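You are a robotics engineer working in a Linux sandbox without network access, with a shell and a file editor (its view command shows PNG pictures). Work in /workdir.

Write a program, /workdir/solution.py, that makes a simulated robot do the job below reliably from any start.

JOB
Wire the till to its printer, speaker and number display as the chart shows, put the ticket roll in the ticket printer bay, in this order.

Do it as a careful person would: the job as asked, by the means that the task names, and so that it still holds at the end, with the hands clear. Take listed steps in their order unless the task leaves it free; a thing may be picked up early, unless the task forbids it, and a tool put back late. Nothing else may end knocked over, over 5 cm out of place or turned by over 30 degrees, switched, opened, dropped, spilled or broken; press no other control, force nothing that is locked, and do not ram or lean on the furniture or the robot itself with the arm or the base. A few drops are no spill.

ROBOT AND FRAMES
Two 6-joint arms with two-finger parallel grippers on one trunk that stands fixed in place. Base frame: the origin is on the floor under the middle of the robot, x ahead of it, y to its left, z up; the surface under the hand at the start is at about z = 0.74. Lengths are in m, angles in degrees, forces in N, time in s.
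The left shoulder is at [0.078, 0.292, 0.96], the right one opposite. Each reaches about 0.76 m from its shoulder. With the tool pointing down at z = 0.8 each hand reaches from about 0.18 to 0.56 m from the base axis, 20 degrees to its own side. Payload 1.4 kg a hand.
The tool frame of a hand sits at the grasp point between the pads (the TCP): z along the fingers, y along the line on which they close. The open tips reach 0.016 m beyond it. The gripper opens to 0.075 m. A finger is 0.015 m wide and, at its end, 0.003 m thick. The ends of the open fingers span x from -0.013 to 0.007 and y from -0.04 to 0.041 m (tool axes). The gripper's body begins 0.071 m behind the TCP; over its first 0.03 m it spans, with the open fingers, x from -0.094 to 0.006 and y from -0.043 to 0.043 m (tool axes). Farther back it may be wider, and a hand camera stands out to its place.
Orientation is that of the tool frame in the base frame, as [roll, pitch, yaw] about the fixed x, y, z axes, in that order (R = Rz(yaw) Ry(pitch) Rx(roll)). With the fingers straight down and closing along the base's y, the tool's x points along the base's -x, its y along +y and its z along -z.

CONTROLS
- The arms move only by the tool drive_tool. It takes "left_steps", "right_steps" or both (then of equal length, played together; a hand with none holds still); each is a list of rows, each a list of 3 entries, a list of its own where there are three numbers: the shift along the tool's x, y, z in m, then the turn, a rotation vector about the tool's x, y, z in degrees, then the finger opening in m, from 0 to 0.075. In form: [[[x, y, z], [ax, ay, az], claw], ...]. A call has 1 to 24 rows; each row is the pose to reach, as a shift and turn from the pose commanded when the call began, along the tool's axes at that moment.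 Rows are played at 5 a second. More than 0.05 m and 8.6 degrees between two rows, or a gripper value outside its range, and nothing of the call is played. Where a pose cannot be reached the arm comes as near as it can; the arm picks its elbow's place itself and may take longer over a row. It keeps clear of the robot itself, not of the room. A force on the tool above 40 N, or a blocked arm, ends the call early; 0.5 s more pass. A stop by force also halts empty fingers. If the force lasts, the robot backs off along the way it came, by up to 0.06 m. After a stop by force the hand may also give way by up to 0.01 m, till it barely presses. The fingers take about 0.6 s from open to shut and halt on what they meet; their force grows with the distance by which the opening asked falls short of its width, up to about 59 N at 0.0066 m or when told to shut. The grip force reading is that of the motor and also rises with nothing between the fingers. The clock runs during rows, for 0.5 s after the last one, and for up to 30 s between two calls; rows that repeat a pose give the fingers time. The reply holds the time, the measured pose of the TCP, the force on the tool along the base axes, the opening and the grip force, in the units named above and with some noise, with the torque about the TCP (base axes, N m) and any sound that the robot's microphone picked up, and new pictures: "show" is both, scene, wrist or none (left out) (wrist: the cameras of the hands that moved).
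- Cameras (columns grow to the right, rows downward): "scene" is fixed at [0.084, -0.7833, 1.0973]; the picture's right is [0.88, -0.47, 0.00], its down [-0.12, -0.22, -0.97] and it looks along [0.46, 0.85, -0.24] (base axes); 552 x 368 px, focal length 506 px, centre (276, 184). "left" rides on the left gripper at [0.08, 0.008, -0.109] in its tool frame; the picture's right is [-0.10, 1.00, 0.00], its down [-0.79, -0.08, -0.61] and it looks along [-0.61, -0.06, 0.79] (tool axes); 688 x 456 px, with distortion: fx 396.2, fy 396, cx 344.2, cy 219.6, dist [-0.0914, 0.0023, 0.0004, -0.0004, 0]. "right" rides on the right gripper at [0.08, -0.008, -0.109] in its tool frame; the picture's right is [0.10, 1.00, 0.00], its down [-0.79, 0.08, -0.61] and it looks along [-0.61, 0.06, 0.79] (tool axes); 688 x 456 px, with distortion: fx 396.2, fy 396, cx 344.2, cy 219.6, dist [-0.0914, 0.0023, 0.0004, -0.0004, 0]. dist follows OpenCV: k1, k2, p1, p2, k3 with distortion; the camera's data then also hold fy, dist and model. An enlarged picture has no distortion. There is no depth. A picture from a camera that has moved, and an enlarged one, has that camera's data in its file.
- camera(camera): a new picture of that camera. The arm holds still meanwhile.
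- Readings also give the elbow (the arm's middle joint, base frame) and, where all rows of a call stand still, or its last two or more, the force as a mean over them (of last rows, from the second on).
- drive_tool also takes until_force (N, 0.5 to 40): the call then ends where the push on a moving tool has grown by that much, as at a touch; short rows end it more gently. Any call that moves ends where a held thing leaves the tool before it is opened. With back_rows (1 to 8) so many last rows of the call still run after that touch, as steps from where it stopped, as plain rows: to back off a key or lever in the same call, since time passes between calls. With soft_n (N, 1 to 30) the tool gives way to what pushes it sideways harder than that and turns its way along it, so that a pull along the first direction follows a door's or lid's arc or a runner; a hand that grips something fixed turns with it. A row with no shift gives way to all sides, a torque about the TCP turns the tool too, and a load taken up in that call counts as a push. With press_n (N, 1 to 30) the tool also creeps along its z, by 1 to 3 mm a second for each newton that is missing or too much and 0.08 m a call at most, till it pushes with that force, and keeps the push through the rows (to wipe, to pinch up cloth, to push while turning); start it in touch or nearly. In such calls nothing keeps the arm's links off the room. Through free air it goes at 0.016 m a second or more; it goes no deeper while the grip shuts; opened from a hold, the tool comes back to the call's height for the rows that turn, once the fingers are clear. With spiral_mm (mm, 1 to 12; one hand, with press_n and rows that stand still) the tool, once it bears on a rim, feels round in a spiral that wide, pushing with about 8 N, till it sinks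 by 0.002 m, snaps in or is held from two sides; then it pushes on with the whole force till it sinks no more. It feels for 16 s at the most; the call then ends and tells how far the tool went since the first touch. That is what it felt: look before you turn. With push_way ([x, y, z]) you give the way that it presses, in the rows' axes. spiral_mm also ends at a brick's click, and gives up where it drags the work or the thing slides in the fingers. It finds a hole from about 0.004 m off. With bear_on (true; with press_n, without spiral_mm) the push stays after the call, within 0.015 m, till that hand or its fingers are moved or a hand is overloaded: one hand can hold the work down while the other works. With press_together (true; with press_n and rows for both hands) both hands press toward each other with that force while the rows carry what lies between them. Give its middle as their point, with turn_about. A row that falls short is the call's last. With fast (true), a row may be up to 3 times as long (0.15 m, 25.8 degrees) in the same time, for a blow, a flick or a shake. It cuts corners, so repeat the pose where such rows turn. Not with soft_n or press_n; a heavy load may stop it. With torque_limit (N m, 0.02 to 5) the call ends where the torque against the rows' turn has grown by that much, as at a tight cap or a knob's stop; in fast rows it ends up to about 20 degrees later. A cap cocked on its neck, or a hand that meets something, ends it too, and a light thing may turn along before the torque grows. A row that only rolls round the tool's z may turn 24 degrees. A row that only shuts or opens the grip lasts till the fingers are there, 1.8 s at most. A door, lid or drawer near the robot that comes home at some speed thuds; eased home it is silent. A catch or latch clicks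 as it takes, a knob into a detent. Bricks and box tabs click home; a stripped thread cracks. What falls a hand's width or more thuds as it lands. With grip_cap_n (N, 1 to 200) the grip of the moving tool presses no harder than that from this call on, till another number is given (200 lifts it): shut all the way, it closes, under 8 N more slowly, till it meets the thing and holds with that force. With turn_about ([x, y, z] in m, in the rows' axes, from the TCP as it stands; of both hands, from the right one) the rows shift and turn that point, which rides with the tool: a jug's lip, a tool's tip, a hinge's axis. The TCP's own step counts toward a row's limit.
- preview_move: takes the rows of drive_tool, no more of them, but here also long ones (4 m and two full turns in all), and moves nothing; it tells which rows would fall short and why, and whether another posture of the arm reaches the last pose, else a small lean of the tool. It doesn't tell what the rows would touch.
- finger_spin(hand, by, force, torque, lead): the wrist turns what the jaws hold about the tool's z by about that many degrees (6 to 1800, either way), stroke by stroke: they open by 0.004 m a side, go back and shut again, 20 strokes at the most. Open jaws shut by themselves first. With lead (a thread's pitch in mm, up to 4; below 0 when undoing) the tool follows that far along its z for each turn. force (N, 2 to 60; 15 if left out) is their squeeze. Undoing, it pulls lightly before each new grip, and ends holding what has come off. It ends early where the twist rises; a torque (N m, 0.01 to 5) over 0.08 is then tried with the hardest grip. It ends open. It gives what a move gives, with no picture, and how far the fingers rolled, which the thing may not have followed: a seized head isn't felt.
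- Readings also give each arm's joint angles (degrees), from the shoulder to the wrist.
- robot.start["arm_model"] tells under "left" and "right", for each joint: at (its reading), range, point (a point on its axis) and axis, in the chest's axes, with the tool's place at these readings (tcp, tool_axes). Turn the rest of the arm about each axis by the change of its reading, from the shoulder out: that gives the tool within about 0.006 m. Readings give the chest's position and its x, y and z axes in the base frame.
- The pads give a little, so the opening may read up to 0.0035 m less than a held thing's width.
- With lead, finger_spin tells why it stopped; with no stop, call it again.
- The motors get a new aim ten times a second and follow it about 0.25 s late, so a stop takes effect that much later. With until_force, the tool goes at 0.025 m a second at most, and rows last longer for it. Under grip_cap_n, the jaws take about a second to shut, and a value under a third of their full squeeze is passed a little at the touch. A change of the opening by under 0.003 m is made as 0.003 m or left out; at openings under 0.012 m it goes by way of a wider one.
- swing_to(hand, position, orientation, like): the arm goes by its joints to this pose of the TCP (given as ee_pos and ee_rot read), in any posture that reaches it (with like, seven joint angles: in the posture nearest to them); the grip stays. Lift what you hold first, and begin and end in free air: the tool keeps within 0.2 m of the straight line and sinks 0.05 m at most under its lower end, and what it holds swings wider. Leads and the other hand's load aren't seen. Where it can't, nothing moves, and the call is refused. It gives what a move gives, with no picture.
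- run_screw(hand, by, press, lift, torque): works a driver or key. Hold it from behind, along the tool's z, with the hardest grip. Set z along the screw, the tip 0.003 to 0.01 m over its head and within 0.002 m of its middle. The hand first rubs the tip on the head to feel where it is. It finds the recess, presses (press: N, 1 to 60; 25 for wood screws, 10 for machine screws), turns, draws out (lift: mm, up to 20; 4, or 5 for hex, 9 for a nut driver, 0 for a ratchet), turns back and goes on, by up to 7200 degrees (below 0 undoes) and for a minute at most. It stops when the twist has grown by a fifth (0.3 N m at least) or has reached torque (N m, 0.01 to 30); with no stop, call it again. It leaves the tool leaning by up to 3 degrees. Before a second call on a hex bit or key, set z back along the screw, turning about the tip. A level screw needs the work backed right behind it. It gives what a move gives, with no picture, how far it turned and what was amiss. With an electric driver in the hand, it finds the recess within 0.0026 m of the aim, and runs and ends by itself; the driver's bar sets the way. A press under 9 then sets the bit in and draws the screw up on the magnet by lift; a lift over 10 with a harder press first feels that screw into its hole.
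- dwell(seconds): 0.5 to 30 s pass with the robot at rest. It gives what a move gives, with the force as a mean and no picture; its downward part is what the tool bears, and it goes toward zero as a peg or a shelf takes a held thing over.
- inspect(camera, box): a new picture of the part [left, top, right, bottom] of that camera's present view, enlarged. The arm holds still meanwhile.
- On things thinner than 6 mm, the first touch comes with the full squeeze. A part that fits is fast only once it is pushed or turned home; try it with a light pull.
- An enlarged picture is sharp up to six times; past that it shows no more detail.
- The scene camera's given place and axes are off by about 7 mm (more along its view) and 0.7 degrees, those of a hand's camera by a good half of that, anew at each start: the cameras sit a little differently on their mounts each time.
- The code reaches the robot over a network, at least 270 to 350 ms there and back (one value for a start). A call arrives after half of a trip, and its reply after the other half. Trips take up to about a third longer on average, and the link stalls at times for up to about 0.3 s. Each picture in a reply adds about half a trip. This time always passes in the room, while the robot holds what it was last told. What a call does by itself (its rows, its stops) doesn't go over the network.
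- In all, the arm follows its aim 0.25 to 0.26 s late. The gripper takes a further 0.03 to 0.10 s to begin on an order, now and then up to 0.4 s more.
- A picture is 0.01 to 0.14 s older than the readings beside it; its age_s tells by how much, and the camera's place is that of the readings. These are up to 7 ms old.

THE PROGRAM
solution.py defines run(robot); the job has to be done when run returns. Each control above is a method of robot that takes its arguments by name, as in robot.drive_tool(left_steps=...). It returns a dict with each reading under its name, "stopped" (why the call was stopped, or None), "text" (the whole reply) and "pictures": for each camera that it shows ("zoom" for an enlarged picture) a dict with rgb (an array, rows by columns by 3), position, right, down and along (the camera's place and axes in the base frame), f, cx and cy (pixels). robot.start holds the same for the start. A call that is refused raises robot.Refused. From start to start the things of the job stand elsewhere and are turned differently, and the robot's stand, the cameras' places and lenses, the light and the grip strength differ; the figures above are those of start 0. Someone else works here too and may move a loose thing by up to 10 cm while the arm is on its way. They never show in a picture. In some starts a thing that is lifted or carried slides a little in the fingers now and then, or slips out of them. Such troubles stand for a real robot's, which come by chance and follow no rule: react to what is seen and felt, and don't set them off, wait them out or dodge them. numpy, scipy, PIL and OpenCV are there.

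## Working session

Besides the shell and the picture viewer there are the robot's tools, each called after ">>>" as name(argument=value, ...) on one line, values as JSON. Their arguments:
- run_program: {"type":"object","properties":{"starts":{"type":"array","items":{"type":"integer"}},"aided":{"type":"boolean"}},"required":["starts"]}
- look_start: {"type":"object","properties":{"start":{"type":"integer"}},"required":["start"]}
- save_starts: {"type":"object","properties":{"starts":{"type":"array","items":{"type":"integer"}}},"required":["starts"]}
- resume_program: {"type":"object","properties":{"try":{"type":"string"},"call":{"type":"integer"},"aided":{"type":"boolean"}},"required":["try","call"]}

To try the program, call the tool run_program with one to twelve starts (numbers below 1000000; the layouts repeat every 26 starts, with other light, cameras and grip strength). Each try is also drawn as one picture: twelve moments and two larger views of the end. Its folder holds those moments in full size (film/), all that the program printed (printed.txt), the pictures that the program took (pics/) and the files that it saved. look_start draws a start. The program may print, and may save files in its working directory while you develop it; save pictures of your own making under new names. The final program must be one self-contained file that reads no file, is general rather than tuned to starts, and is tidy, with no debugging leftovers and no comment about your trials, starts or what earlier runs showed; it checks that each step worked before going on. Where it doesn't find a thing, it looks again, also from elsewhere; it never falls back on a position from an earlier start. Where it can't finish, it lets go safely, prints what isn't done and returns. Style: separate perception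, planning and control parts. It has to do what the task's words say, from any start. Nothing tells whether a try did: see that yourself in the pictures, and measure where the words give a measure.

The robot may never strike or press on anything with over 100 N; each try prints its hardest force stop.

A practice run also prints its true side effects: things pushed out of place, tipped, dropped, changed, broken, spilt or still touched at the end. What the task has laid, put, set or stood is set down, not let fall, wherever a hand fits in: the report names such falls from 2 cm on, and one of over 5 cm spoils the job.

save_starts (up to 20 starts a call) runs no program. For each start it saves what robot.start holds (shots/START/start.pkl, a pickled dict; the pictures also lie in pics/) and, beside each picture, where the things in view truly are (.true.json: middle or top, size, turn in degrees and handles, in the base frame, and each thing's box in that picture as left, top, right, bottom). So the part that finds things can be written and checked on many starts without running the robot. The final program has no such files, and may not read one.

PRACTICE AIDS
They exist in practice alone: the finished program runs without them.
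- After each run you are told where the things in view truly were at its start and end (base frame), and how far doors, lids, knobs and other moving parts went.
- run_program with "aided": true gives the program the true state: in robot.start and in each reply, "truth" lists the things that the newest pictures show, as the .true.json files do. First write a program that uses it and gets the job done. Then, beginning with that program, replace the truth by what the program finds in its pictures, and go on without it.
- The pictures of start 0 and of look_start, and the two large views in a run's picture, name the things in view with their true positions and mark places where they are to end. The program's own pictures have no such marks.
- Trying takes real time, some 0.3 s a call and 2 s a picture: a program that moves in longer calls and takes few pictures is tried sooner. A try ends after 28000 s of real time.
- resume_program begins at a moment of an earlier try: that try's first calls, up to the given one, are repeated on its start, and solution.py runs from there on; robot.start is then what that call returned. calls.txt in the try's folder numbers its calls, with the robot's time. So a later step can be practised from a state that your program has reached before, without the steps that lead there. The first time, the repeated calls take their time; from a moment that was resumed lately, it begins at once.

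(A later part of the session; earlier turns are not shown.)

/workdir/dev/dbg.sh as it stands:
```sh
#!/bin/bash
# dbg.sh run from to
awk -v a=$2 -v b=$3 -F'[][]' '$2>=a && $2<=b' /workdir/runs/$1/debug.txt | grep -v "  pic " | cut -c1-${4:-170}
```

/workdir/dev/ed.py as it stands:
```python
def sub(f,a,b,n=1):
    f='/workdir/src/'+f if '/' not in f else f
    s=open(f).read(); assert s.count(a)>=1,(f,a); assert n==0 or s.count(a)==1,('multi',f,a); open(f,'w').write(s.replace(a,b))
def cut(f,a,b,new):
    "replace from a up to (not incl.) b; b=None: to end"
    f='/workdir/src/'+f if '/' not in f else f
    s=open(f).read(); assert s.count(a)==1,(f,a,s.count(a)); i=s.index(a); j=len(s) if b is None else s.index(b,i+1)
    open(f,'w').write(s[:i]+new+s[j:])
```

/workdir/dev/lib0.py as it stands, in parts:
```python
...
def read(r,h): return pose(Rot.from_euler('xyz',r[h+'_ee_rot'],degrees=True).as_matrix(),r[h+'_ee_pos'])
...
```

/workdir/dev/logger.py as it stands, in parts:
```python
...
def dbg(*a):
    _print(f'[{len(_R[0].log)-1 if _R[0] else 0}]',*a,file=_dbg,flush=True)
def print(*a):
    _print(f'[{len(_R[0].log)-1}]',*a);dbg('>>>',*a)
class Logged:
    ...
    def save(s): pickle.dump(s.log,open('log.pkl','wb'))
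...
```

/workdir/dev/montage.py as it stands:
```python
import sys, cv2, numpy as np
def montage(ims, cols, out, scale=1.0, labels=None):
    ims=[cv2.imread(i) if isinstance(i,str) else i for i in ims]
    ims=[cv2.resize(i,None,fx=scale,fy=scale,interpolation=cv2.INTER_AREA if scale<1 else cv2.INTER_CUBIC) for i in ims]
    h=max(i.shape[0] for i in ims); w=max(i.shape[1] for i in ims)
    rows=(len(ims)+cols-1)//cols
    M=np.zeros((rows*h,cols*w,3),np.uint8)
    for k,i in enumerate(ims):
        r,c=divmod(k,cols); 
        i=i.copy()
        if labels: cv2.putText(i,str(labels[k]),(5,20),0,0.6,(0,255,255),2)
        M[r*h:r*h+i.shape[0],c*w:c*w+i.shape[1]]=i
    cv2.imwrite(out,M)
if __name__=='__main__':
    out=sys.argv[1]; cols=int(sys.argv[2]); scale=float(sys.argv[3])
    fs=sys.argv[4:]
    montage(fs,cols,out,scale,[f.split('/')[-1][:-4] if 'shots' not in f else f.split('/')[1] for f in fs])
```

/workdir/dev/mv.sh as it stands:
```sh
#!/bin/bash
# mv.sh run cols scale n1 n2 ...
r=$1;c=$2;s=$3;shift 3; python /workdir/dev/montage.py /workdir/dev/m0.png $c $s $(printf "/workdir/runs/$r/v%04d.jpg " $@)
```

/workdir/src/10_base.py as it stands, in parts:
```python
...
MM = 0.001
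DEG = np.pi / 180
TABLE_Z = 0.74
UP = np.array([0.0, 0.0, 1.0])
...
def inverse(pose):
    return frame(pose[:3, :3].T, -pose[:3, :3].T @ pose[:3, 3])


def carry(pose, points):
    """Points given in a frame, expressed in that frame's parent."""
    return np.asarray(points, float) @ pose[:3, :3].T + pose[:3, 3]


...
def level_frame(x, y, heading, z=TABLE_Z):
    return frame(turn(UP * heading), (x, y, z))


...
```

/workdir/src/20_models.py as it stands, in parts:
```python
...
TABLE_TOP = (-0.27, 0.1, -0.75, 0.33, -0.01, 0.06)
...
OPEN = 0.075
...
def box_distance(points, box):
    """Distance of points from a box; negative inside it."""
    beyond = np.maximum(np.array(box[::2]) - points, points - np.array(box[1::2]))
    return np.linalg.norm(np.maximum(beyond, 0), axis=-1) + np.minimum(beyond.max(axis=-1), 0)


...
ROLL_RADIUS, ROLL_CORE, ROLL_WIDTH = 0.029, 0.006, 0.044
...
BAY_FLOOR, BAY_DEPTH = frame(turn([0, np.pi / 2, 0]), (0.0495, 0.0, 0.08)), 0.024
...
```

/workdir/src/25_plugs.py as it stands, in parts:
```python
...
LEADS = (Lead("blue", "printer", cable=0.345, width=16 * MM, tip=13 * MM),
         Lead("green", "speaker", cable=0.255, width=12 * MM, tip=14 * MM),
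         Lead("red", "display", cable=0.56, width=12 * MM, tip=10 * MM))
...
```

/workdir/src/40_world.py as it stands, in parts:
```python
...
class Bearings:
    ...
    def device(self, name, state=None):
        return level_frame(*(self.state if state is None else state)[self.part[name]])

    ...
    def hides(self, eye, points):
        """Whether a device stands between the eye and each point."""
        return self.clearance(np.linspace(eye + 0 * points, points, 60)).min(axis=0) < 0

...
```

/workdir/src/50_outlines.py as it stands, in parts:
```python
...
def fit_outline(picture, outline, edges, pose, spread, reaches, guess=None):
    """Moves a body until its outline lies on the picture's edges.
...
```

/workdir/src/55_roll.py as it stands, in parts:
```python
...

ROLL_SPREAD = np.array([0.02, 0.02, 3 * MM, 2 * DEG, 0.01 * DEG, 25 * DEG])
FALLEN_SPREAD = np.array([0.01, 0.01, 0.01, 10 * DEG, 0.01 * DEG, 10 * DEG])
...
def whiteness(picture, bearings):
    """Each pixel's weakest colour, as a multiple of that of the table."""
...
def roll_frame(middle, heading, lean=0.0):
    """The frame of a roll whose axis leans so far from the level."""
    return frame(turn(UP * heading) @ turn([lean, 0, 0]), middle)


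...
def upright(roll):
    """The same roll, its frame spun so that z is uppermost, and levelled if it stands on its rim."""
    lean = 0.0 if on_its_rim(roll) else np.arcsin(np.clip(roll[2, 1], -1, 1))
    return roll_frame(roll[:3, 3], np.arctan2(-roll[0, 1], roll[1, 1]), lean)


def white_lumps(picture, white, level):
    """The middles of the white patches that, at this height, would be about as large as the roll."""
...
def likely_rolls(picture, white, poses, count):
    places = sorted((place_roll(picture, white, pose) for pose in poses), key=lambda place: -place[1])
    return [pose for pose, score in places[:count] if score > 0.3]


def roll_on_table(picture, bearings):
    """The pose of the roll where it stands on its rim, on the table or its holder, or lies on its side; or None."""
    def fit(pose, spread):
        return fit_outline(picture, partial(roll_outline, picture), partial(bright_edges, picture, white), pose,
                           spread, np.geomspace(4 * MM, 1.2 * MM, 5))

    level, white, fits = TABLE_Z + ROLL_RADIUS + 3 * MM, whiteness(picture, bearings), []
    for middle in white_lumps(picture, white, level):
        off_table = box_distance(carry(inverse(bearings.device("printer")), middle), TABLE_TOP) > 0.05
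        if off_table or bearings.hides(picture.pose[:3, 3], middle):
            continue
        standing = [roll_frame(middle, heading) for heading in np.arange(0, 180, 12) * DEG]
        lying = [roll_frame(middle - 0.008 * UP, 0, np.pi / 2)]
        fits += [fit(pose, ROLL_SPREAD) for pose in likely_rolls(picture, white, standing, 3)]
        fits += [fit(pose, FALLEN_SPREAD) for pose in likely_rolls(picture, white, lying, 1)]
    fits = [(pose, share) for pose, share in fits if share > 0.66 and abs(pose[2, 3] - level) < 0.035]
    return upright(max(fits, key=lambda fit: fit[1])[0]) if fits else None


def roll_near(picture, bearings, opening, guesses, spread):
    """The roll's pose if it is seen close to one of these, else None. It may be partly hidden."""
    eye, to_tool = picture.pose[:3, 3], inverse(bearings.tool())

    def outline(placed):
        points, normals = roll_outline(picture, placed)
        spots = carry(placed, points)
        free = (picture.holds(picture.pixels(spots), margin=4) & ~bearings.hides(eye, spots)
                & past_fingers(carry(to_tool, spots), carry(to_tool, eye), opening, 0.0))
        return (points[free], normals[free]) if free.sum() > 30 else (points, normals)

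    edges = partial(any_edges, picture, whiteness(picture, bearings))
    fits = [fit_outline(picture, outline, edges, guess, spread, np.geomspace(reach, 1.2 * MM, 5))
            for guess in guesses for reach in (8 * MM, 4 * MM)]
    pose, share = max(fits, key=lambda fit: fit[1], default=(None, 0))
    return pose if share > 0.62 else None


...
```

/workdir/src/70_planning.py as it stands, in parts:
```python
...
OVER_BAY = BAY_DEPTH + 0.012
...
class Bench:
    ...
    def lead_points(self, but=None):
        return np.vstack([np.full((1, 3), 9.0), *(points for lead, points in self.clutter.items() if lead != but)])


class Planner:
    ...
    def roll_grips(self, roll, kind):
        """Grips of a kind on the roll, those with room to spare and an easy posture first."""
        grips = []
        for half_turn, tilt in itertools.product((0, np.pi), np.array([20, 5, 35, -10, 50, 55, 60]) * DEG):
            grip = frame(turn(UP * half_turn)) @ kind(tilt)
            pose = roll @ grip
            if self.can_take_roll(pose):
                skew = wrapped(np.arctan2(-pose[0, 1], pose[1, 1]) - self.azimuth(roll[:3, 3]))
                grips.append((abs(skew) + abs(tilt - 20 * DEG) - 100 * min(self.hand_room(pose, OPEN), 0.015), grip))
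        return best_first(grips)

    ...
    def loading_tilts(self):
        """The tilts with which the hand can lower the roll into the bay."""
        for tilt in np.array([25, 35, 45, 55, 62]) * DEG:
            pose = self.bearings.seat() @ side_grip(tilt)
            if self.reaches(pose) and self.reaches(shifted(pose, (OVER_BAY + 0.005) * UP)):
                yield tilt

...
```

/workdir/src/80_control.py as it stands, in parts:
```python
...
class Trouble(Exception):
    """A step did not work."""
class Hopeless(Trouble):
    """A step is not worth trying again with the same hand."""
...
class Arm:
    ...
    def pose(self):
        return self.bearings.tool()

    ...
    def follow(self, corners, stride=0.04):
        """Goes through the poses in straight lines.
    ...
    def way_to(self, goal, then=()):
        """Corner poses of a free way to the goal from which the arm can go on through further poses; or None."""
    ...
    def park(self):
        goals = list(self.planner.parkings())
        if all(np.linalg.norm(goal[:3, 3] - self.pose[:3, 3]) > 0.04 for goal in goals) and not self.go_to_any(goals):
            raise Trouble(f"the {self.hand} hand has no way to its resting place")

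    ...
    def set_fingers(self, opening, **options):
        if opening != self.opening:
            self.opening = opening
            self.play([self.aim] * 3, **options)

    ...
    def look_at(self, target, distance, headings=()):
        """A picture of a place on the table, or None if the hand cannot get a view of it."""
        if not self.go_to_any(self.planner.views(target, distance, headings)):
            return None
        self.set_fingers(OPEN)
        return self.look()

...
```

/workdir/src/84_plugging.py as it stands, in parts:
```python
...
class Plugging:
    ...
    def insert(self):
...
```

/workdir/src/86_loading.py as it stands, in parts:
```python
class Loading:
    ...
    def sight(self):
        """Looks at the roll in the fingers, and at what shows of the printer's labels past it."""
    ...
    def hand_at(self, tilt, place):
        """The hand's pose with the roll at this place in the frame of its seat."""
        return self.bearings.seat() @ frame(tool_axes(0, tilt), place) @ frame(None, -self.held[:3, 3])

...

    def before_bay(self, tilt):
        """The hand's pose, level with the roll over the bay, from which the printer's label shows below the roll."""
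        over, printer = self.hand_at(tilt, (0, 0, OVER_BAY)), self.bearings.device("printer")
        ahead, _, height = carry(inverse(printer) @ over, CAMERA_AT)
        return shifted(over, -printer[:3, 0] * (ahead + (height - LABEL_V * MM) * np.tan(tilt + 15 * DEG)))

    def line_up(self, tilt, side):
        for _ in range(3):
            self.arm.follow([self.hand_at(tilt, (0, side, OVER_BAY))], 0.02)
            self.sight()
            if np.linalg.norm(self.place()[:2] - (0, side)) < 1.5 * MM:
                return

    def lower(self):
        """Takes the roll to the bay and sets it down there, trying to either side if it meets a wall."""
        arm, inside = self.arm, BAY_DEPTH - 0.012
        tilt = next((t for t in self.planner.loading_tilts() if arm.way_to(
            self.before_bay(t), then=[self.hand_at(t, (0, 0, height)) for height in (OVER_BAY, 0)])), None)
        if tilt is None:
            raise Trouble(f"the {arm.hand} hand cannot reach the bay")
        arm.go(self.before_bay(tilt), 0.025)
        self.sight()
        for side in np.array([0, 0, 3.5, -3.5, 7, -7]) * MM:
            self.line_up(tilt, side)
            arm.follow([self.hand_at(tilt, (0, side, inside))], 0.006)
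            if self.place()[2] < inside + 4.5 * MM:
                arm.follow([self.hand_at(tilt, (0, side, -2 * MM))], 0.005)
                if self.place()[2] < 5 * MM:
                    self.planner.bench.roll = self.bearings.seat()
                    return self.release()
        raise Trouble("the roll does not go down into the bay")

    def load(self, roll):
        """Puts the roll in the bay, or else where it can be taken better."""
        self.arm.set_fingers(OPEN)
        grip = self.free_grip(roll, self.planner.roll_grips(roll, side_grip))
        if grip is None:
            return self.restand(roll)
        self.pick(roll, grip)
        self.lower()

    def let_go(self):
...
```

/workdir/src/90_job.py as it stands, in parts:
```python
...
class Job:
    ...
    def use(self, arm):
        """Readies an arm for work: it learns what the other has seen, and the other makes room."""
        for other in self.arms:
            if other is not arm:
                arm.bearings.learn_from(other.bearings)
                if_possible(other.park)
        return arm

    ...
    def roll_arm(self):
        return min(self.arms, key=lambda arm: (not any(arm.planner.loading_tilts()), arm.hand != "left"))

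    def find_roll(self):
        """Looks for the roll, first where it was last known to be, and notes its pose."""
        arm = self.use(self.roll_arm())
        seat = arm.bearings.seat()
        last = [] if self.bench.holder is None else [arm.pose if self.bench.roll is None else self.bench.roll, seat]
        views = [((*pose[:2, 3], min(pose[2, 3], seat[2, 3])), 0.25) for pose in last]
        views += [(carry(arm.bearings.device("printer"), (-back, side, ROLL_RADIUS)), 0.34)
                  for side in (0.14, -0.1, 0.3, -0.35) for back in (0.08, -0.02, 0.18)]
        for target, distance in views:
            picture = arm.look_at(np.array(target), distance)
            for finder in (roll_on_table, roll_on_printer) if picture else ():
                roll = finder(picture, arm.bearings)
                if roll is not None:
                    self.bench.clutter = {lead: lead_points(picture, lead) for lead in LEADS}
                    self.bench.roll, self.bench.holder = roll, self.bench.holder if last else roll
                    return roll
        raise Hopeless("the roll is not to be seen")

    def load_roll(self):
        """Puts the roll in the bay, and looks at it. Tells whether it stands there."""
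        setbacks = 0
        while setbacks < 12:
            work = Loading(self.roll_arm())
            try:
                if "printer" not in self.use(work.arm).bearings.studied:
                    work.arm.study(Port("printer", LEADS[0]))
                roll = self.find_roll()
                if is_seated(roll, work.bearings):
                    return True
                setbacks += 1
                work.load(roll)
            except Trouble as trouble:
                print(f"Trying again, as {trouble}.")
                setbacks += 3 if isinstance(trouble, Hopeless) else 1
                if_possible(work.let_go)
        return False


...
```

```bash
cd /workdir; dev/dbg.sh 025_start21 308 380 220; echo; dev/dbg.sh 025_start13 170 195 200; echo;  dev/dbg.sh 025_start20 340 410 220
```

```text
[311]   SEATED red 1.00 [ 1.9  0.3 -2. ] 
[314]   SEATED red 1.00 [ 1.4  0.4 -1.2] 
[319]   roll_on_table ('(492,328,773.0,h92)', 'lean 0', array([-35.1, 165.4, -76. ])) [76. 76. 30. 26.] [([0.501, 0.326, 0.773], 2.0, 2)]
[320] ROLL PICK (492,328,773.0,h92) lean 0 side tilt 20
[323]   roll near (490,330,773.6,h92) [ 1.7  2.2  0.5  0.3  0.  -0.2] [99. 99.] [([0.501, 0.326, 0.773], 2.0, 2)]
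[325]   roll near (490,331,773.1,h92) [ 1.8  0.2 -0.5  0.5  0.   0.4] [94.3 94.3] [([0.501, 0.326, 0.773], 2.0, 2)]
[327]   roll near (490,331,773.2,h92) [-0.3 -0.2  0.1  0.5 -0.   0.1] [90.6 90.6] [([0.501, 0.326, 0.773], 2.0, 2)]
[332]    ! [] stopped in row 18 (left hand): the held thing left the tool; the commanded pose is now the measured one
[333] >>> Trying again, as the left arm did not get there: stopped in row 18 (left hand): the held thing left the tool; the commanded pose is now the measured one.
[338]   roll_on_table None [] [([0.213, 0.205, 0.769], -104.0, 12)]
[338]   roll_on_printer None [] [([0.213, 0.205, 0.769], -104.0, 12)]
[341]   roll_on_table None [] [([0.213, 0.205, 0.769], -104.0, 12)]
[341]   roll_on_printer None [] [([0.213, 0.205, 0.769], -104.0, 12)]
[344]   roll_on_table None [] [([0.213, 0.205, 0.769], -104.0, 12)]
[344]   roll_on_printer None [] [([0.213, 0.205, 0.769], -104.0, 12)]
[347]   roll_on_table None [] [([0.213, 0.205, 0.769], -104.0, 12)]
[347]   roll_on_printer None [] [([0.213, 0.205, 0.769], -104.0, 12)]
[350]   roll_on_table None [38. 39. 16.] [([0.213, 0.205, 0.769], -104.0, 12)]
[350]   roll_on_printer None [] [([0.213, 0.205, 0.769], -104.0, 12)]
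[353]   roll_on_table None [] [([0.213, 0.205, 0.769], -104.0, 12)]
[353]   roll_on_printer None [] [([0.213, 0.205, 0.769], -104.0, 12)]
[356]   roll_on_table None [] [([0.213, 0.205, 0.769], -104.0, 12)]
[356]   roll_on_printer None [] [([0.213, 0.205, 0.769], -104.0, 12)]
[359]   roll_on_table None [] [([0.213, 0.205, 0.769], -104.0, 12)]
[359]   roll_on_printer None [] [([0.213, 0.205, 0.769], -104.0, 12)]
[362]   roll_on_table None [] [([0.213, 0.205, 0.769], -104.0, 12)]
[362]   roll_on_printer None [] [([0.213, 0.205, 0.769], -104.0, 12)]
[365]   roll_on_table None [] [([0.213, 0.205, 0.769], -104.0, 12)]
[365]   roll_on_printer None [] [([0.213, 0.205, 0.769], -104.0, 12)]
[368]   roll_on_table None [] [([0.213, 0.205, 0.769], -104.0, 12)]
[368]   roll_on_printer None [] [([0.213, 0.205, 0.769], -104.0, 12)]
[371]   roll_on_table None [] [([0.213, 0.205, 0.769], -104.0, 12)]
[371]   roll_on_printer None [] [([0.213, 0.205, 0.769], -104.0, 12)]
[374]   roll_on_table None [] [([0.213, 0.205, 0.769], -104.0, 12)]
[374]   roll_on_printer None [] [([0.213, 0.205, 0.769], -104.0, 12)]
[374] >>> Trying again, as the roll is not to be seen.
[377]   roll_on_table None [] [([0.213, 0.205, 0.769], -104.0, 12)]
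[377]   roll_on_printer None [] [([0.213, 0.205, 0.769], -104.0, 12)]
[380]   roll_on_table None [] [([0.213, 0.205, 0.769], -104.0, 12)]
[380]   roll_on_printer None [] [([0.213, 0.205, 0.769], -104.0, 12)]

[172]   near ('(419,-195,744.7,h-5)', array([ 0. ,  0.1,  0.8,  0. ,  0. , -0.1])) 0.94 true [0.416, -0.192, 0.746] -96.0 90
[174]   near ('(419,-195,745.4,h-5)', array([0. , 0. , 0.6, 0. , 0. , 0.2])) 0.93 true [0.416, -0.192, 0.746] -96.0 90
[176]  grasp w 0.0109 f [-0.1, -0.1, -0.1]
[177]  picked w 0.0109 [ 0.3  0.   0.4  0.2  0.  -0.2]
[181]   held [ 2.4  0.1  0.  -0.6 -0.6  0.4] 1.00
[181]  SIGHT [-16.9   1.7   0.4  -0.2  -0.5  -0. ] true [0.426, -0.206, 0.786] -87.0 90
[183]   held [ 0.2  0.3  0.2  0.  -0.2  0. ] 1.00
[183]  SIGHT [-3.7  0.4  0.6 -0.4 -0.3  0.2] true [0.439, -0.207, 0.786] -87.0 89
[184]  PUSH 0 0N [0. 0.] 1 -> [-0.2 -2.1  0.4 -0.1 -0.2 -0.2] f [-1.8 -0.2 -0.3]
[185]  PUSH 4 4N [0. 0.] 1 -> [ 6.5 -1.1  2.  -0.1 -0.4 -0.4] f [-5.3 -0.9 -0.4]
[186]  PUSH 10 9N [0. 0.] 1 -> [12.  -1.7  1.9 -0.3 -0.4 -0.3] f [-5.9 -1.4  0.1]
[187]  PUSH 15 12N [0. 0.] 1 -> [17.7 -2.7  2.6 -0.5 -0.6 -0.5] f [-15.6  -3.2  -1.3]
[188]  PUSH 15 15N [0. 0.] 1 -> [18.7 -2.5  3.3 -0.6 -0.7 -0.5] f [-14.1  -2.7  -0.9]
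[189]  PUSH 15 18N [0. 0.] 1 -> [20.1 -3.2  4.4 -0.6 -0.8 -0.8] f [-16.7  -2.2  -3.4]
[190]    ! ['heard: snap'] stopped in row 5 (right hand): the arm was blocked; the commanded pose is now the measured one
[191]  PUSH 15 21N [0. 0.] 1 -> [18.9 -2.5  0.5 -0.4 -0.4 -0.6] f [ 4.4  1.4 -4.5]
[191] >>> Trying again, as the right arm did not get there: stopped in row 5 (right hand): the arm was blocked; the commanded pose is now the measured one.
[192]    ! ['heard: pop'] None
[192]  PUSH -15 0N [0. 0.] 1 -> [-10.9  -0.3   3.   -0.2  -1.   -0.1] f [ 2.2  0.5 -0.7]
[194]  LAY (391,-212,746.0,h3)

[342]   SEATED red 0.92 [ 2.2  0.1 -2.2] 
[348]   SEATED red 1.00 [ 1.8  0.3 -1.4] 
[353]   roll_on_table ('(545,415,772.7,h44)', 'lean 0', array([ -4.9, 158.3, -76.3])) [90. 90. 25. 24.] [([0.534, 0.416, 0.773], 134.0, 2)]
[354] ROLL PICK (545,415,772.7,h44) lean 0 side tilt 20
[357]   roll near (545,416,773.4,h44) [ 0.4 -0.1  0.7  0.5 -0.  -0. ] [95.1 95.1] [([0.534, 0.416, 0.773], 134.0, 2)]
[359]   roll near (545,418,772.9,h44) [ 1.3  1.7 -0.6  0.7 -0.   0.3] [95.1 95.1] [([0.534, 0.416, 0.773], 134.0, 2)]
[361]   roll near (545,417,772.6,h44) [-0.2  0.  -0.3  0.5 -0.  -0. ] [86.5 86.5] [([0.534, 0.416, 0.773], 134.0, 2)]
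[366]    ! [] stopped in row 6 (left hand): the held thing left the tool; the commanded pose is now the measured one
[367] >>> Trying again, as the left arm did not get there: stopped in row 6 (left hand): the held thing left the tool; the commanded pose is now the measured one.
[372]   roll_on_table ('(467,416,768.2,h43)', 'lean 0', array([-83.3, 158.7, -80.8])) [89. 89. 31. 25.] [([0.456, 0.416, 0.769], 133.0, 8)]
[373] ROLL PICK (467,416,768.2,h43) lean 0 side tilt 20
[376]   roll near (466,417,769.2,h43) [ 0.3  0.8  1.   0.6 -0.  -0.1] [96.1 96.1] [([0.456, 0.416, 0.769], 133.0, 8)]
[378]   roll near (467,417,768.3,h43) [ 0.4 -0.  -0.9  0.7 -0.  -0. ] [93.1 93.1] [([0.456, 0.416, 0.769], 133.0, 8)]
[380]   roll near (467,417,768.1,h44) [-0.   0.  -0.2  0.9 -0.   0.4] [87.5 87.5] [([0.456, 0.416, 0.769], 133.0, 8)]
[386]   bay False [0. 0. 0. 0. 0. 0.]
[386]   roll near (488,258,886.5,h179) [ 1.7  0.  -0.2 -0.2  0.   0.2] [80.2 79.1] [([0.476, 0.26, 0.886], 90.0, 13)]
[388]   bay True [-1.4  2.3 -1.2  0.1  0.2  0.1]
[388]   roll near (549,257,885.0,h179) [-0.1  0.2  0.5 -0.1 -0.   0.2] [100. 100.] [([0.536, 0.258, 0.884], 90.0, 12)]
[388]   roll at [ 0.6 -1.9 36. ] held [ 2.4  0.  20.9] w 0.0434 f [-2.2, -0.4, -1.3] tilt 25
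[390]   bay True [-0.   0.6 -0.7  0.   0.1 -0. ]
[390]   roll near (549,259,884.9,h179) [-0.4  0.3 -0.1 -0.1 -0.   0.3] [100. 100.] [([0.537, 0.26, 0.884], 90.0, 12)]
[390]   roll at [ 0.7 -0.  35.9] held [ 2.   0.  20.7] w 0.0434 f [-0.9, -1.3, -1.3] tilt 25
[391]   roll at [-1.9  0.3 11.8] held [ 2.   0.  20.7] w 0.0434 f [1.5, -0.3, 0.2] tilt 25
[392]   roll at [ 0.1  0.2 -0.5] held [ 2.   0.  20.7] w 0.0434 f [-0.1, 0.9, 4.8] tilt 25
[397]   roll_on_table None [] [([0.539, 0.261, 0.849], 90.0, 9)]
[397]   roll_on_printer ('(548,262,851.0,h0)', 'lean 0', array([-0.6,  3.1,  2. ])) [100. 100. 100. 100. 100. 100.  34.  45.  18.  47.  95.  24.] [([0.539, 0.261, 0.849], 90.0, 9)]
[400]   SEATED blue 0.90 [ 0.1 -0.2  0.2] 
[403]   SEATED blue 0.97 [-0.6  0.3  0.4] 
[406]   SEATED green 0.91 [ 7.7 -1.3 -0.7] 
```

View /workdir/runs/025_start21/film.png

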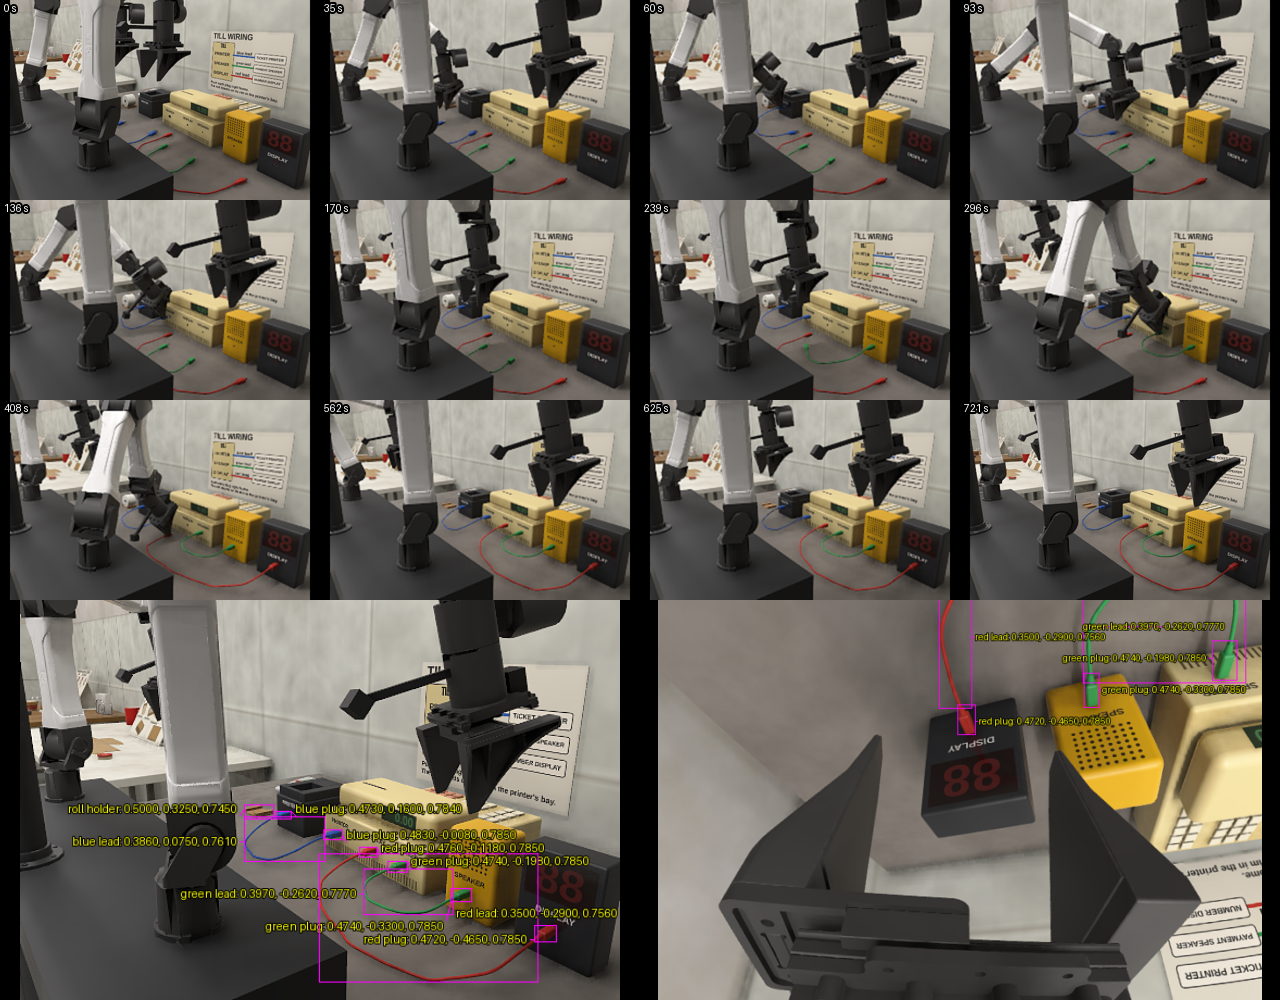

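```bash
cd /workdir; python - <<'EOF'
import pickle,numpy as np
for run,a,b in (('025_start21',327,339),('025_start20',362,369)):
    L=pickle.load(open(f'runs/{run}/log.pkl','rb'))
    for i in range(a,b):
        r=L[i];n,kw=r['call']
        print(i,n,len(kw.get('left_steps',[])),r.get('time_s'),r.get('left_ee_pos'),r.get('left_ee_rot'),r.get('left_width'),r.get('left_grip_force'),[ (t['centre'],t['yaw']) for t in r.get('truth',[]) if t['name']=='ticket roll'])
    print(L[a+5 if run.endswith('21') else 366]['text'])
EOF
grep -l "left the tool" runs/*/debug.txt; dev/mv.sh 025_start21 3 0.6 338 341 344 347 350 353
```

```text
327 drive_tool 1 467.7 [0.4991, 0.3206, 0.7953] [-177.7, 18.4, -88.4] 0.0743 0.0 [([0.501, 0.326, 0.773], 2.0)]
328 drive_tool 3 469.7 [0.4992, 0.3205, 0.7952] [-177.6, 18.5, -88.4] 0.0434 60.1 [([0.5, 0.326, 0.773], 2.0)]
329 drive_tool 4 471.3 [0.4993, 0.3202, 0.8179] [-177.8, 18.5, -88.5] 0.0434 60.6 [([0.5, 0.326, 0.795], 2.0)]
330 preview_move 16 None None None None None [([0.5, 0.326, 0.795], 2.0)]
331 preview_move 16 None None None None None [([0.5, 0.326, 0.795], 2.0)]
332 drive_tool 20 477.2 [0.4216, 0.1557, 0.9109] [-177.7, 27.3, 179.9] 0.0 41.0 [([0.219, 0.204, 0.769], -104.0)]
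333 dwell 0 479.1 [0.4216, 0.1557, 0.9109] [-177.7, 27.3, 179.9] 0.0 40.6 [([0.213, 0.205, 0.769], -104.0)]
334 drive_tool 3 481.1 [0.4215, 0.1555, 0.9109] [-177.7, 27.3, 179.9] 0.0749 0.1 [([0.213, 0.205, 0.769], -104.0)]
335 drive_tool 4 482.8 [0.4072, 0.1548, 0.9518] [-177.6, 27.2, 179.7] 0.0749 0.1 [([0.213, 0.205, 0.769], -104.0)]
336 preview_move 3 None None None None None [([0.213, 0.205, 0.769], -104.0)]
337 drive_tool 4 484.9 [0.3857, 0.1571, 0.9759] [-177.9, 12.1, 177.1] 0.0749 0.0 [([0.213, 0.205, 0.769], -104.0)]
338 drive_tool 1 486.0 [0.3857, 0.1572, 0.9759] [-178.0, 12.1, 177.1] 0.0749 0.0 [([0.213, 0.205, 0.769], -104.0)]
time_s: 477.2
left_ee_pos: [0.4216, 0.1557, 0.9109]
left_ee_rot: [-177.7, 27.3, 179.9]
left_force: [-0.6, 0.0, 0.4]
left_moment: [0.0, -0.03, 0.01]
left_width: 0.0
left_grip_force: 41.0
left_joint angles: [23.0, 12.7, 0.0, 107.7, 33.3, 98.1, 20.4]
left_elbow: [0.132, 0.269, 1.2182]
right_ee_pos: [0.325, -0.4199, 0.9921]
right_ee_rot: [179.1, 17.8, 156.2]
right_force: [-0.1, -0.1, 0.8]
right_moment: [0.01, -0.02, -0.02]
right_width: 0.0749
right_grip_force: 0.2
right_joint angles: [-24.9, -2.8, 0.0, 104.1, 60.9, 88.7, -1.0]
right_elbow: [0.067, -0.3029, 1.2242]
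left joints allow a turn about the tool's z of: [140.0, -100.0]
chest position: [-0.0002, 0.0001, 0.9601]
chest axes: [[1.0, 0.0, 0.0], [0.0, 1.0, 0.0], [0.0, 0.0, 1.0]]
stopped in row 18 (left hand): the held thing left the tool; the commanded pose is now the measured one
362 drive_tool 3 525.0 [0.5311, 0.411, 0.792] [178.6, 18.0, -134.2] 0.0434 59.0 [([0.534, 0.416, 0.773], 134.0)]
363 drive_tool 4 526.7 [0.5297, 0.4105, 0.8145] [178.5, 17.8, -134.2] 0.0434 58.3 [([0.532, 0.416, 0.795], 134.0)]
364 preview_move 14 None None None None None [([0.532, 0.416, 0.795], 134.0)]
365 preview_move 11 None None None None None [([0.532, 0.416, 0.795], 134.0)]
366 drive_tool 15 530.1 [0.4409, 0.3712, 0.8426] [179.6, 19.0, -148.0] 0.0 43.2 [([0.456, 0.416, 0.769], 133.0)]
367 dwell 0 532.0 [0.4409, 0.3712, 0.8426] [179.6, 19.0, -148.0] 0.0 43.3 [([0.456, 0.416, 0.769], 133.0)]
368 drive_tool 3 533.9 [0.4409, 0.371, 0.8425] [179.6, 19.0, -148.1] 0.0751 0.0 [([0.456, 0.416, 0.769], 133.0)]
time_s: 530.1
left_ee_pos: [0.4409, 0.3712, 0.8426]
left_ee_rot: [179.6, 19.0, -148.0]
left_force: [0.9, -0.3, 0.1]
left_moment: [-0.01, 0.02, 0.01]
left_width: 0.0
left_grip_force: 43.2
left_joint angles: [-9.7, 24.5, 0.0, 106.5, 31.4, 97.5, 21.2]
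left_elbow: [0.1881, 0.3222, 1.1998]
right_ee_pos: [0.3167, -0.4241, 0.9902]
right_ee_rot: [-179.0, 15.2, 154.9]
right_force: [-0.8, 0.5, -1.1]
right_moment: [0.03, 0.02, 0.03]
right_width: 0.0745
right_grip_force: 0.0
right_joint angles: [-25.2, -1.6, 0.0, 103.2, 63.3, 90.9, -0.1]
right_elbow: [0.071, -0.305, 1.224]
left joints allow a turn about the tool's z of: [140.0, -100.0]
chest position: [0.0002, -0.0, 0.9599]
chest axes: [[1.0, 0.0, 0.0], [0.0, 1.0, 0.0], [0.0, 0.0, 1.0]]
stopped in row 6 (left hand): the held thing left the tool; the commanded pose is now the measured one
runs/020_start1/debug.txt
runs/023_start5/debug.txt
runs/025_start20/debug.txt
runs/025_start21/debug.txt
```

View /workdir/dev/m0.png

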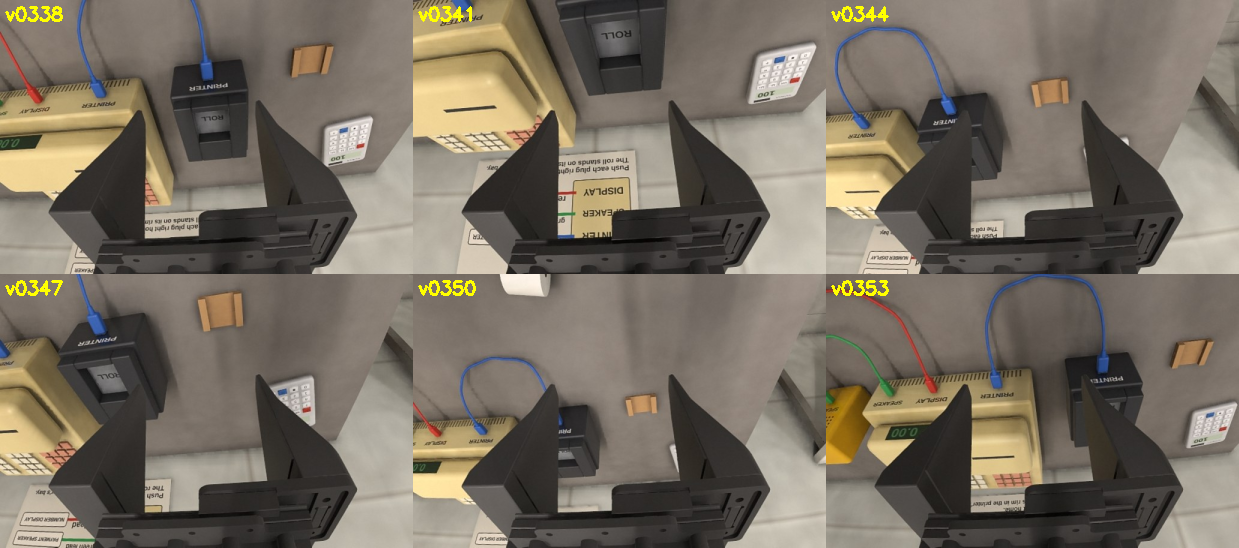

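```bash
cd /workdir; for d in runs/02[2-5]_* runs/019_*; do echo -n "$d: "; grep -E "  bay |roll at" $d/debug.txt | sed -E 's/.*bay (True|False) \[([^]]*)\].*/\1(\2)/; s/.*roll at.*tilt (.*)/t\1/' | awk '{printf "%s ", $0}' | sed -E 's/ +/ /g' | cut -c1-190; echo; done; grep -B12 -A8 "left the tool" runs/020_start1/debug.txt runs/023_start5/debug.txt | grep -v "  pic " | cut -c1-200 | grep -E "left the tool;|ROLL PICK|roll_on" | head -20
```

```text
runs/022_start0: False(0. 0. 0. 0. 0. 0.) True( 1. -1.2 -0.4 -0. 0. -0.1) t25 t25 t25 

runs/022_start10: False(0. 0. 0. 0. 0. 0.) True( 0.9 1.5 -0.9 0.1 0. 0.1) t25 t25 t25 

runs/022_start2: False(0. 0. 0. 0. 0. 0.) True(-0.7 0.4 -0.9 0. 0.1 -0.1) t25 t25 t25 

runs/022_start27: False(0. 0. 0. 0. 0. 0.) True( 0.6 1.8 -0.3 0.1 0. -0. ) t25 t25 t25 

runs/022_start3: False(0. 0. 0. 0. 0. 0.) True( 0.5 1.5 -0.3 0. 0. 0.1) t25 True( 0.3 0.2 -0.4 0. 0. 0.1) t25 t25 t25 

runs/022_start4: False(0. 0. 0. 0. 0. 0.) True(-0.6 1.4 -1.1 0.1 0.2 -0. ) t25 True( 0.4 -1.7 -0.3 0. 0. -0.2) t25 True( 0.3 -0.1 -0.1 0. 0. -0.1) t25 t24 t25 

runs/022_start6: False(0. 0. 0. 0. 0. 0.) True( 0.1 1.5 -0.5 0.1 0.1 -0. ) t25 True(-0.1 -1.1 -0.2 0. 0. -0.2) t25 True(-0.5 -1. -0.3 0. 0. -0.1) t25 t25 t25 

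runs/022_start7: False(0. 0. 0. 0. 0. 0.) True(-0.5 1.6 -1.4 0.1 0.2 0.1) t25 t25 t25 

runs/022_start8: False(0. 0. 0. 0. 0. 0.) True( 1.6 -1.2 0.7 0. -0.1 -0.2) t25 True( 0.4 -0.1 0.4 0. -0.1 0. ) t25 True( 0.5 0.6 0.8 0. -0.1 -0. ) t25 t25 t25 

runs/022_start9: False(0. 0. 0. 0. 0. 0.) True( 0.8 1.5 -0.5 0.1 0. -0.1) t25 t25 t25 

runs/023_start1: False(0. 0. 0. 0. 0. 0.) True( 0.9 -0.5 0.7 -0. -0.1 -0. ) t25 t25 t25 

runs/023_start2: False(0. 0. 0. 0. 0. 0.) True( 0.1 -0.4 -0.3 -0. 0. -0.1) t25 t25 t25 

runs/023_start3: False(0. 0. 0. 0. 0. 0.) True( 1.4 1.5 -0.2 0. -0. 0.1) t25 True(-0.2 -0.3 -0.3 0. 0. -0. ) t25 t25 t25 

runs/023_start4: 
runs/023_start5: False(0. 0. 0. 0. 0. 0.) True( 1.4 -0.4 -0.6 -0. 0. -0.1) t25 True( 0.4 -0.2 -0.5 -0. 0. -0.1) t25 t25 t25 

runs/023_start7: False(0. 0. 0. 0. 0. 0.) True( 0.9 1.1 -0.1 0. -0. 0.1) t25 t25 t25 

runs/024_start1: False(0. 0. 0. 0. 0. 0.) True( 0.6 1.5 -0.3 0.1 0. -0. ) t25 t25 t25 

runs/024_start11: False(0. 0. 0. 0. 0. 0.) True( 0.4 -0.4 0.1 0. -0. -0.3) t25 t25 t25 

runs/024_start12: 
runs/024_start13: 
runs/024_start14: False(0. 0. 0. 0. 0. 0.) True( 0.1 -0.2 -0.7 0. 0.1 -0.2) t25 True( 0.2 -1. -0.2 0. 0. -0.2) t25 t25 t25 

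runs/024_start15: 
runs/024_start18: False(0. 0. 0. 0. 0. 0.) True(-0.4 2. -1.3 0.1 0.2 0.1) t25 t25 t25 

runs/024_start19: False(0. 0. 0. 0. 0. 0.) True( 0.2 0.3 -1.2 0. 0.1 -0.1) t25 t24 t25 

runs/024_start20: 
runs/024_start21: False(0. 0. 0. 0. 0. 0.) True( 0.3 0.6 -0.8 0.1 0.1 -0. ) t25 t25 t25 

runs/024_start22: 
runs/024_start23: False(0. 0. 0. 0. 0. 0.) True( 1.8 1.6 -0.7 0.1 -0. 0. ) t25 True( 0.3 0.2 -0.7 0. 0. -0. ) t25 t25 t25 

runs/025_start11: False(0. 0. 0. 0. 0. 0.) True( 0.1 -0.7 0. 0. -0. -0.2) t25 True(-0.2 -0.2 0. 0. 0. -0.1) t25 t25 t25 

runs/025_start12: False(0. 0. 0. 0. 0. 0.) True( 1. 0.5 -0.6 0. 0.1 -0. ) t35 True( 0.2 0.7 -0.5 0. 0.1 0.1) t35 True( 0.1 0.2 -0.5 0. 0.1 -0.1) t35 t34 t35 

runs/025_start13: False(0. 0. 0. 0. 0. 0.) True( 0.6 -0.5 -0. -0. -0. -0. ) t25 True(-0.5 -1.9 -0.1 -0. 0. -0.2) t25 True(-0.1 -0.2 -0.1 0. 0. -0.1) t25 t25 t25 

runs/025_start15: False(0. 0. 0. 0. 0. 0.) True(-0.1 0.3 -0.8 0. 0.1 -0.2) t25 t25 t25 

runs/025_start16: False(0. 0. 0. 0. 0. 0.) True(-0.3 2.1 -1.1 0.1 0.2 0.2) t25 True(-0.4 0.5 -1. 0.1 0.1 0. ) t25 t25 t25 

runs/025_start20: False(0. 0. 0. 0. 0. 0.) True(-1.4 2.3 -1.2 0.1 0.2 0.1) t25 True(-0. 0.6 -0.7 0. 0.1 -0. ) t25 t25 t25 

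runs/025_start21: 
runs/025_start5: False(0. 0. 0. 0. 0. 0.) True( 0.5 -0.6 -1.1 -0. 0.1 -0.1) t25 True( 0.2 -0.5 -0.9 -0. 0.1 -0.1) t25 t25 t25 

runs/019_start1: 
runs/019_start10: 
runs/019_start16: False(0. 0. 0. 0. 0. 0.) True( 0. 2.3 -1.2 0.1 0.2 0.2) t25 True( 0.3 0.1 -0.5 0. 0.1 -0. ) t25 True(-1. -0.1 -1.2 0.1 0.2 -0.1) t25 t24 t25 

runs/019_start17: False(0. 0. 0. 0. 0. 0.) True( 0.3 2. -0.9 0.1 0.1 0. ) t25 True(-0.3 -0.8 -0.5 0. 0.1 -0.2) t25 t25 t25 

runs/019_start25: False(0. 0. 0. 0. 0. 0.) True( 0.7 -0.7 -0. 0. -0. -0.2) t25 t25 t25 

runs/019_start5: False(0. 0. 0. 0. 0. 0.) True( 0.9 -1. -1. -0. 0.1 -0.3) t25 True( 0.1 -0.7 -0.9 -0. 0.1 -0. ) t25 t25 t25 

runs/020_start1/debug.txt-[173] ROLL PICK (500,432,775.3,h105) side tilt 20
runs/020_start1/debug.txt:[185]    ! [] stopped in row 7 (left hand): the held thing left the tool; the commanded pose is now the measured one
runs/020_start1/debug.txt:[186] >>> Trying again, as the left arm did not get there: stopped in row 7 (left hand): the held thing left the tool; the commanded pose is now the measured one.
runs/020_start1/debug.txt-[192] ROLL PICK (475,364,770.9,h66) side tilt 20
runs/023_start5/debug.txt-[35]   roll_on_table None [] [([0.59, 0.364, 0.86], 144.0, 39)]
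runs/023_start5/debug.txt-[35]   roll_on_printer None [] [([0.59, 0.364, 0.86], 144.0, 39)]
runs/023_start5/debug.txt-[38]   roll_on_table None [] [([0.59, 0.364, 0.86], 144.0, 39)]
runs/023_start5/debug.txt-[38]   roll_on_printer ('(575,357,864.1,h54)', 'lean 34', array([ 3.2,  8.7, 15.1])) [41. 20. 89. 93. 92. 92. 93. 96. 29. 21. 19. 21.] [([0.59, 0.364, 0.86], 144.0, 39)]
runs/023_start5/debug.txt-[39] ROLL PICK (575,357,864.1,h54) lean 34 girth tilt 50
runs/023_start5/debug.txt:[51]    ! [] stopped in row 5 (left hand): the held thing left the tool; the commanded pose is now the measured one
runs/023_start5/debug.txt:[52] >>> Trying again, as the left arm did not get there: stopped in row 5 (left hand): the held thing left the tool; the commanded pose is now the measured one.
runs/023_start5/debug.txt-[57]   roll_on_table None [] [([0.557, 0.361, 0.862], 2.0, 90)]
runs/023_start5/debug.txt-[57]   roll_on_printer ('(542,349,863.9,h-106)', 'lean 90', array([-30. ,   0.2,  14.9])) [36. 31. 92. 92. 92. 92. 92. 92. 92. 92. 92. 92. 36. 31. 92. 92. 92. 92. 92. 92. 92.
runs/023_start5/debug.txt-[58] ROLL PICK (542,349,863.9,h-106) lean 90 girth tilt 10
```

```bash
cd /workdir; cat > /tmp/e4.py <<'EOF'
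exec(open('/workdir/dev/ed.py').read())
f='86_loading.py'
cut(f,'    def before_bay(self, tilt):','    def line_up(self, tilt, side):','')
cut(f,'    def lower(self):','        for side in np.array([0, 0, 3.5','''    def bring_over(self):
        """Carries the roll to the bay from beside the printer, clear of its lead. Gives the hand's tilt there."""
        for side, tilt in itertools.product((0.09, 0.0), self.planner.loading_tilts()):
            beside, *onward = (self.hand_at(tilt, (0, *at)) for at in ((side, OVER_BAY), (0, OVER_BAY), (0, 0)))
            corners = self.arm.way_to(beside, then=onward)
            if corners:
                self.arm.follow(corners, 0.018)
                return tilt
        raise Trouble(f"the {self.arm.hand} hand cannot reach the bay")

    def lower(self, tilt):
        """Sets the roll down in the bay, trying to either side if it meets a wall."""
        arm, inside = self.arm, BAY_DEPTH - 0.012
''')
sub(f,'''        self.lower()
''','''        self.lower(self.bring_over())
''')
sub(f,'''OVER_BAY))], 0.02)
            self.sight()''','''OVER_BAY))], 0.015)
            self.sight()''')
sub('70_planning.py','np.array([20, 5, 35, -10, 50, 55, 60]) * DEG','np.array([20, 5, 35, -10, 50, 55, 60, -25]) * DEG')
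f='55_roll.py'
cut(f,'def roll_on_table(picture, bearings):','def roll_near(','''def lumps_on_table(picture, white, bearings):
    """The middles of what might be the roll on the table."""
    to_printer, eye = inverse(bearings.device("printer")), picture.pose[:3, 3]
    return [middle for middle in white_lumps(picture, white, STANDING_Z)
            if box_distance(carry(to_printer, middle), TABLE_TOP) < 0.05 and not bearings.hides(eye, middle)]


def roll_on_table(picture, bearings):
    """The pose of the roll where it stands on its rim, on the table or its holder, or lies on its side; or None."""
    def fit(pose, spread):
        return fit_outline(picture, partial(roll_outline, picture), partial(bright_edges, picture, white), pose,
                           spread, np.geomspace(4 * MM, 1.2 * MM, 5))

    white, fits = whiteness(picture, bearings), []
    for middle in lumps_on_table(picture, white, bearings):
        standing = [roll_frame(middle, heading) for heading in np.arange(0, 180, 12) * DEG]
        lying = [roll_frame(middle - 0.008 * UP, 0, np.pi / 2)]
        fits += [fit(pose, ROLL_SPREAD) for pose in likely_rolls(picture, white, standing, 3)]
        fits += [fit(pose, FALLEN_SPREAD) for pose in likely_rolls(picture, white, lying, 1)]
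    fits = [(pose, share) for pose, share in fits if share > 0.66 and abs(pose[2, 3] - STANDING_Z) < 0.035]
    return upright(max(fits, key=lambda fit: fit[1])[0]) if fits else None


''')
sub(f,'ROLL_SPREAD = np.array([0.02,','STANDING_Z = TABLE_Z + ROLL_RADIUS + 3 * MM\nROLL_SPREAD = np.array([0.02,')
f='90_job.py'
cut(f,'    def find_roll(self):','    def load_roll(self):','''    def find_roll(self):
        """Looks for the roll, first where it was last known to be, and notes its pose."""
        arm, bench = self.use(self.roll_arm()), self.bench
        seat, lumps = arm.bearings.seat(), []
        last = [] if bench.holder is None else [arm.pose if bench.roll is None else bench.roll, seat]
        views = [((*pose[:2, 3], min(pose[2, 3], seat[2, 3])), 0.25) for pose in last]
        views += [(carry(arm.bearings.device("printer"), (-back, side, ROLL_RADIUS)), 0.34)
                  for side in (0.14, -0.1, 0.3, -0.35) for back in (0.08, -0.02, 0.18, 0.28)]
        while views:
            target, distance = views.pop(0)
            picture = arm.look_at(np.array(target), distance)
            if picture is None:
                continue
            for finder in (roll_on_table, roll_on_printer):
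                roll = finder(picture, arm.bearings)
                if roll is not None:
                    bench.clutter = {lead: lead_points(picture, lead) for lead in LEADS}
                    bench.roll, bench.holder = roll, bench.holder if last else roll
                    return roll
            for lump in lumps_on_table(picture, whiteness(picture, arm.bearings), arm.bearings):
                if all(np.linalg.norm(lump - other) > 0.06 for other in lumps):
                    lumps.append(lump)
                    views.insert(0, (lump, 0.25))
        raise Hopeless("the roll is not to be seen")

''')
EOF
python /tmp/e4.py; cat > dev/x9.py <<'EOF'
# resume: only the roll step
def run(robot):
    robot=Logged(robot)
    try:
        job=Job(robot);job.bench.holder=level_frame(0.5,0.325,0,0.773)
        job.arms[0].set_fingers(OPEN)
        print(job.load_roll());job.arms[0].park()
    except Exception: dbg(traceback.format_exc());raise
    finally: robot.save()
EOF
dev/mkres.sh 025_start21 335 dev/x9.py; sed -n 334,340p runs/025_start21/calls.txt | cut -c1-120
```

```text
[('blue', 'printer'), ('blue', 'till'), ('green', 'speaker'), ('green', 'till'), ('red', 'display'), ('red', 'till')]
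2386 solution.py
334 481.1 s drive_tool
335 482.8 s drive_tool
336 483.2 s preview_move
337 484.9 s drive_tool
338 486.0 s drive_tool
339 486.9 s preview_move
340 488.5 s drive_tool
```

>>> resume_program(try="025_start21", call=335, aided=true)

```text
start 21: the program ran to its end; ended at 587 s after 83 calls; force stops 0; side effects: none; picture: runs/026_start21/film.png
truly, at the start (base frame, m): blue lead middle [0.279, 0.023, 0.743]; blue plug middle [0.395, -0.032, 0.746], turned -74.0 degrees; blue plug middle [0.348, 0.131, 0.746], turned -74.0 degrees; green lead middle [0.291, -0.22, 0.743]; green plug middle [0.362, -0.146, 0.746], turned -81.0 degrees; green plug middle [0.372, -0.268, 0.746], turned -75.0 degrees; red lead middle [0.285, -0.239, 0.742]; red plug middle [0.433, -0.08, 0.746], turned -87.0 degrees; red plug middle [0.4, -0.422, 0.746], turned -98.0 degrees; ticket roll middle [0.501, 0.326, 0.773], turned 2.0 degrees; ticket printer bay top [0.534, 0.16, 0.82], turned -90.0 degrees; roll holder middle [0.501, 0.325, 0.745], turned 2.0 degrees; cream till middle [0.651, -0.106, 0.808], turned -93.0 degrees
truly, at the end (base frame, m): blue lead middle [0.386, 0.075, 0.761]; blue plug middle [0.483, -0.008, 0.785], turned -92.0 degrees; blue plug middle [0.473, 0.16, 0.784], turned -90.0 degrees; green lead middle [0.397, -0.262, 0.777]; green plug middle [0.474, -0.198, 0.785], turned -92.0 degrees; green plug middle [0.474, -0.33, 0.785], turned -90.0 degrees; red lead middle [0.35, -0.29, 0.756]; red plug middle [0.476, -0.118, 0.785], turned -92.0 degrees; red plug middle [0.472, -0.465, 0.785], turned -90.0 degrees; ticket roll middle [0.534, 0.16, 0.849], turned -90.0 degrees; ticket printer bay top [0.534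, 0.16, 0.82], turned -90.0 degrees; roll holder middle [0.5, 0.325, 0.745], turned 2.0 degrees
[81] True
```

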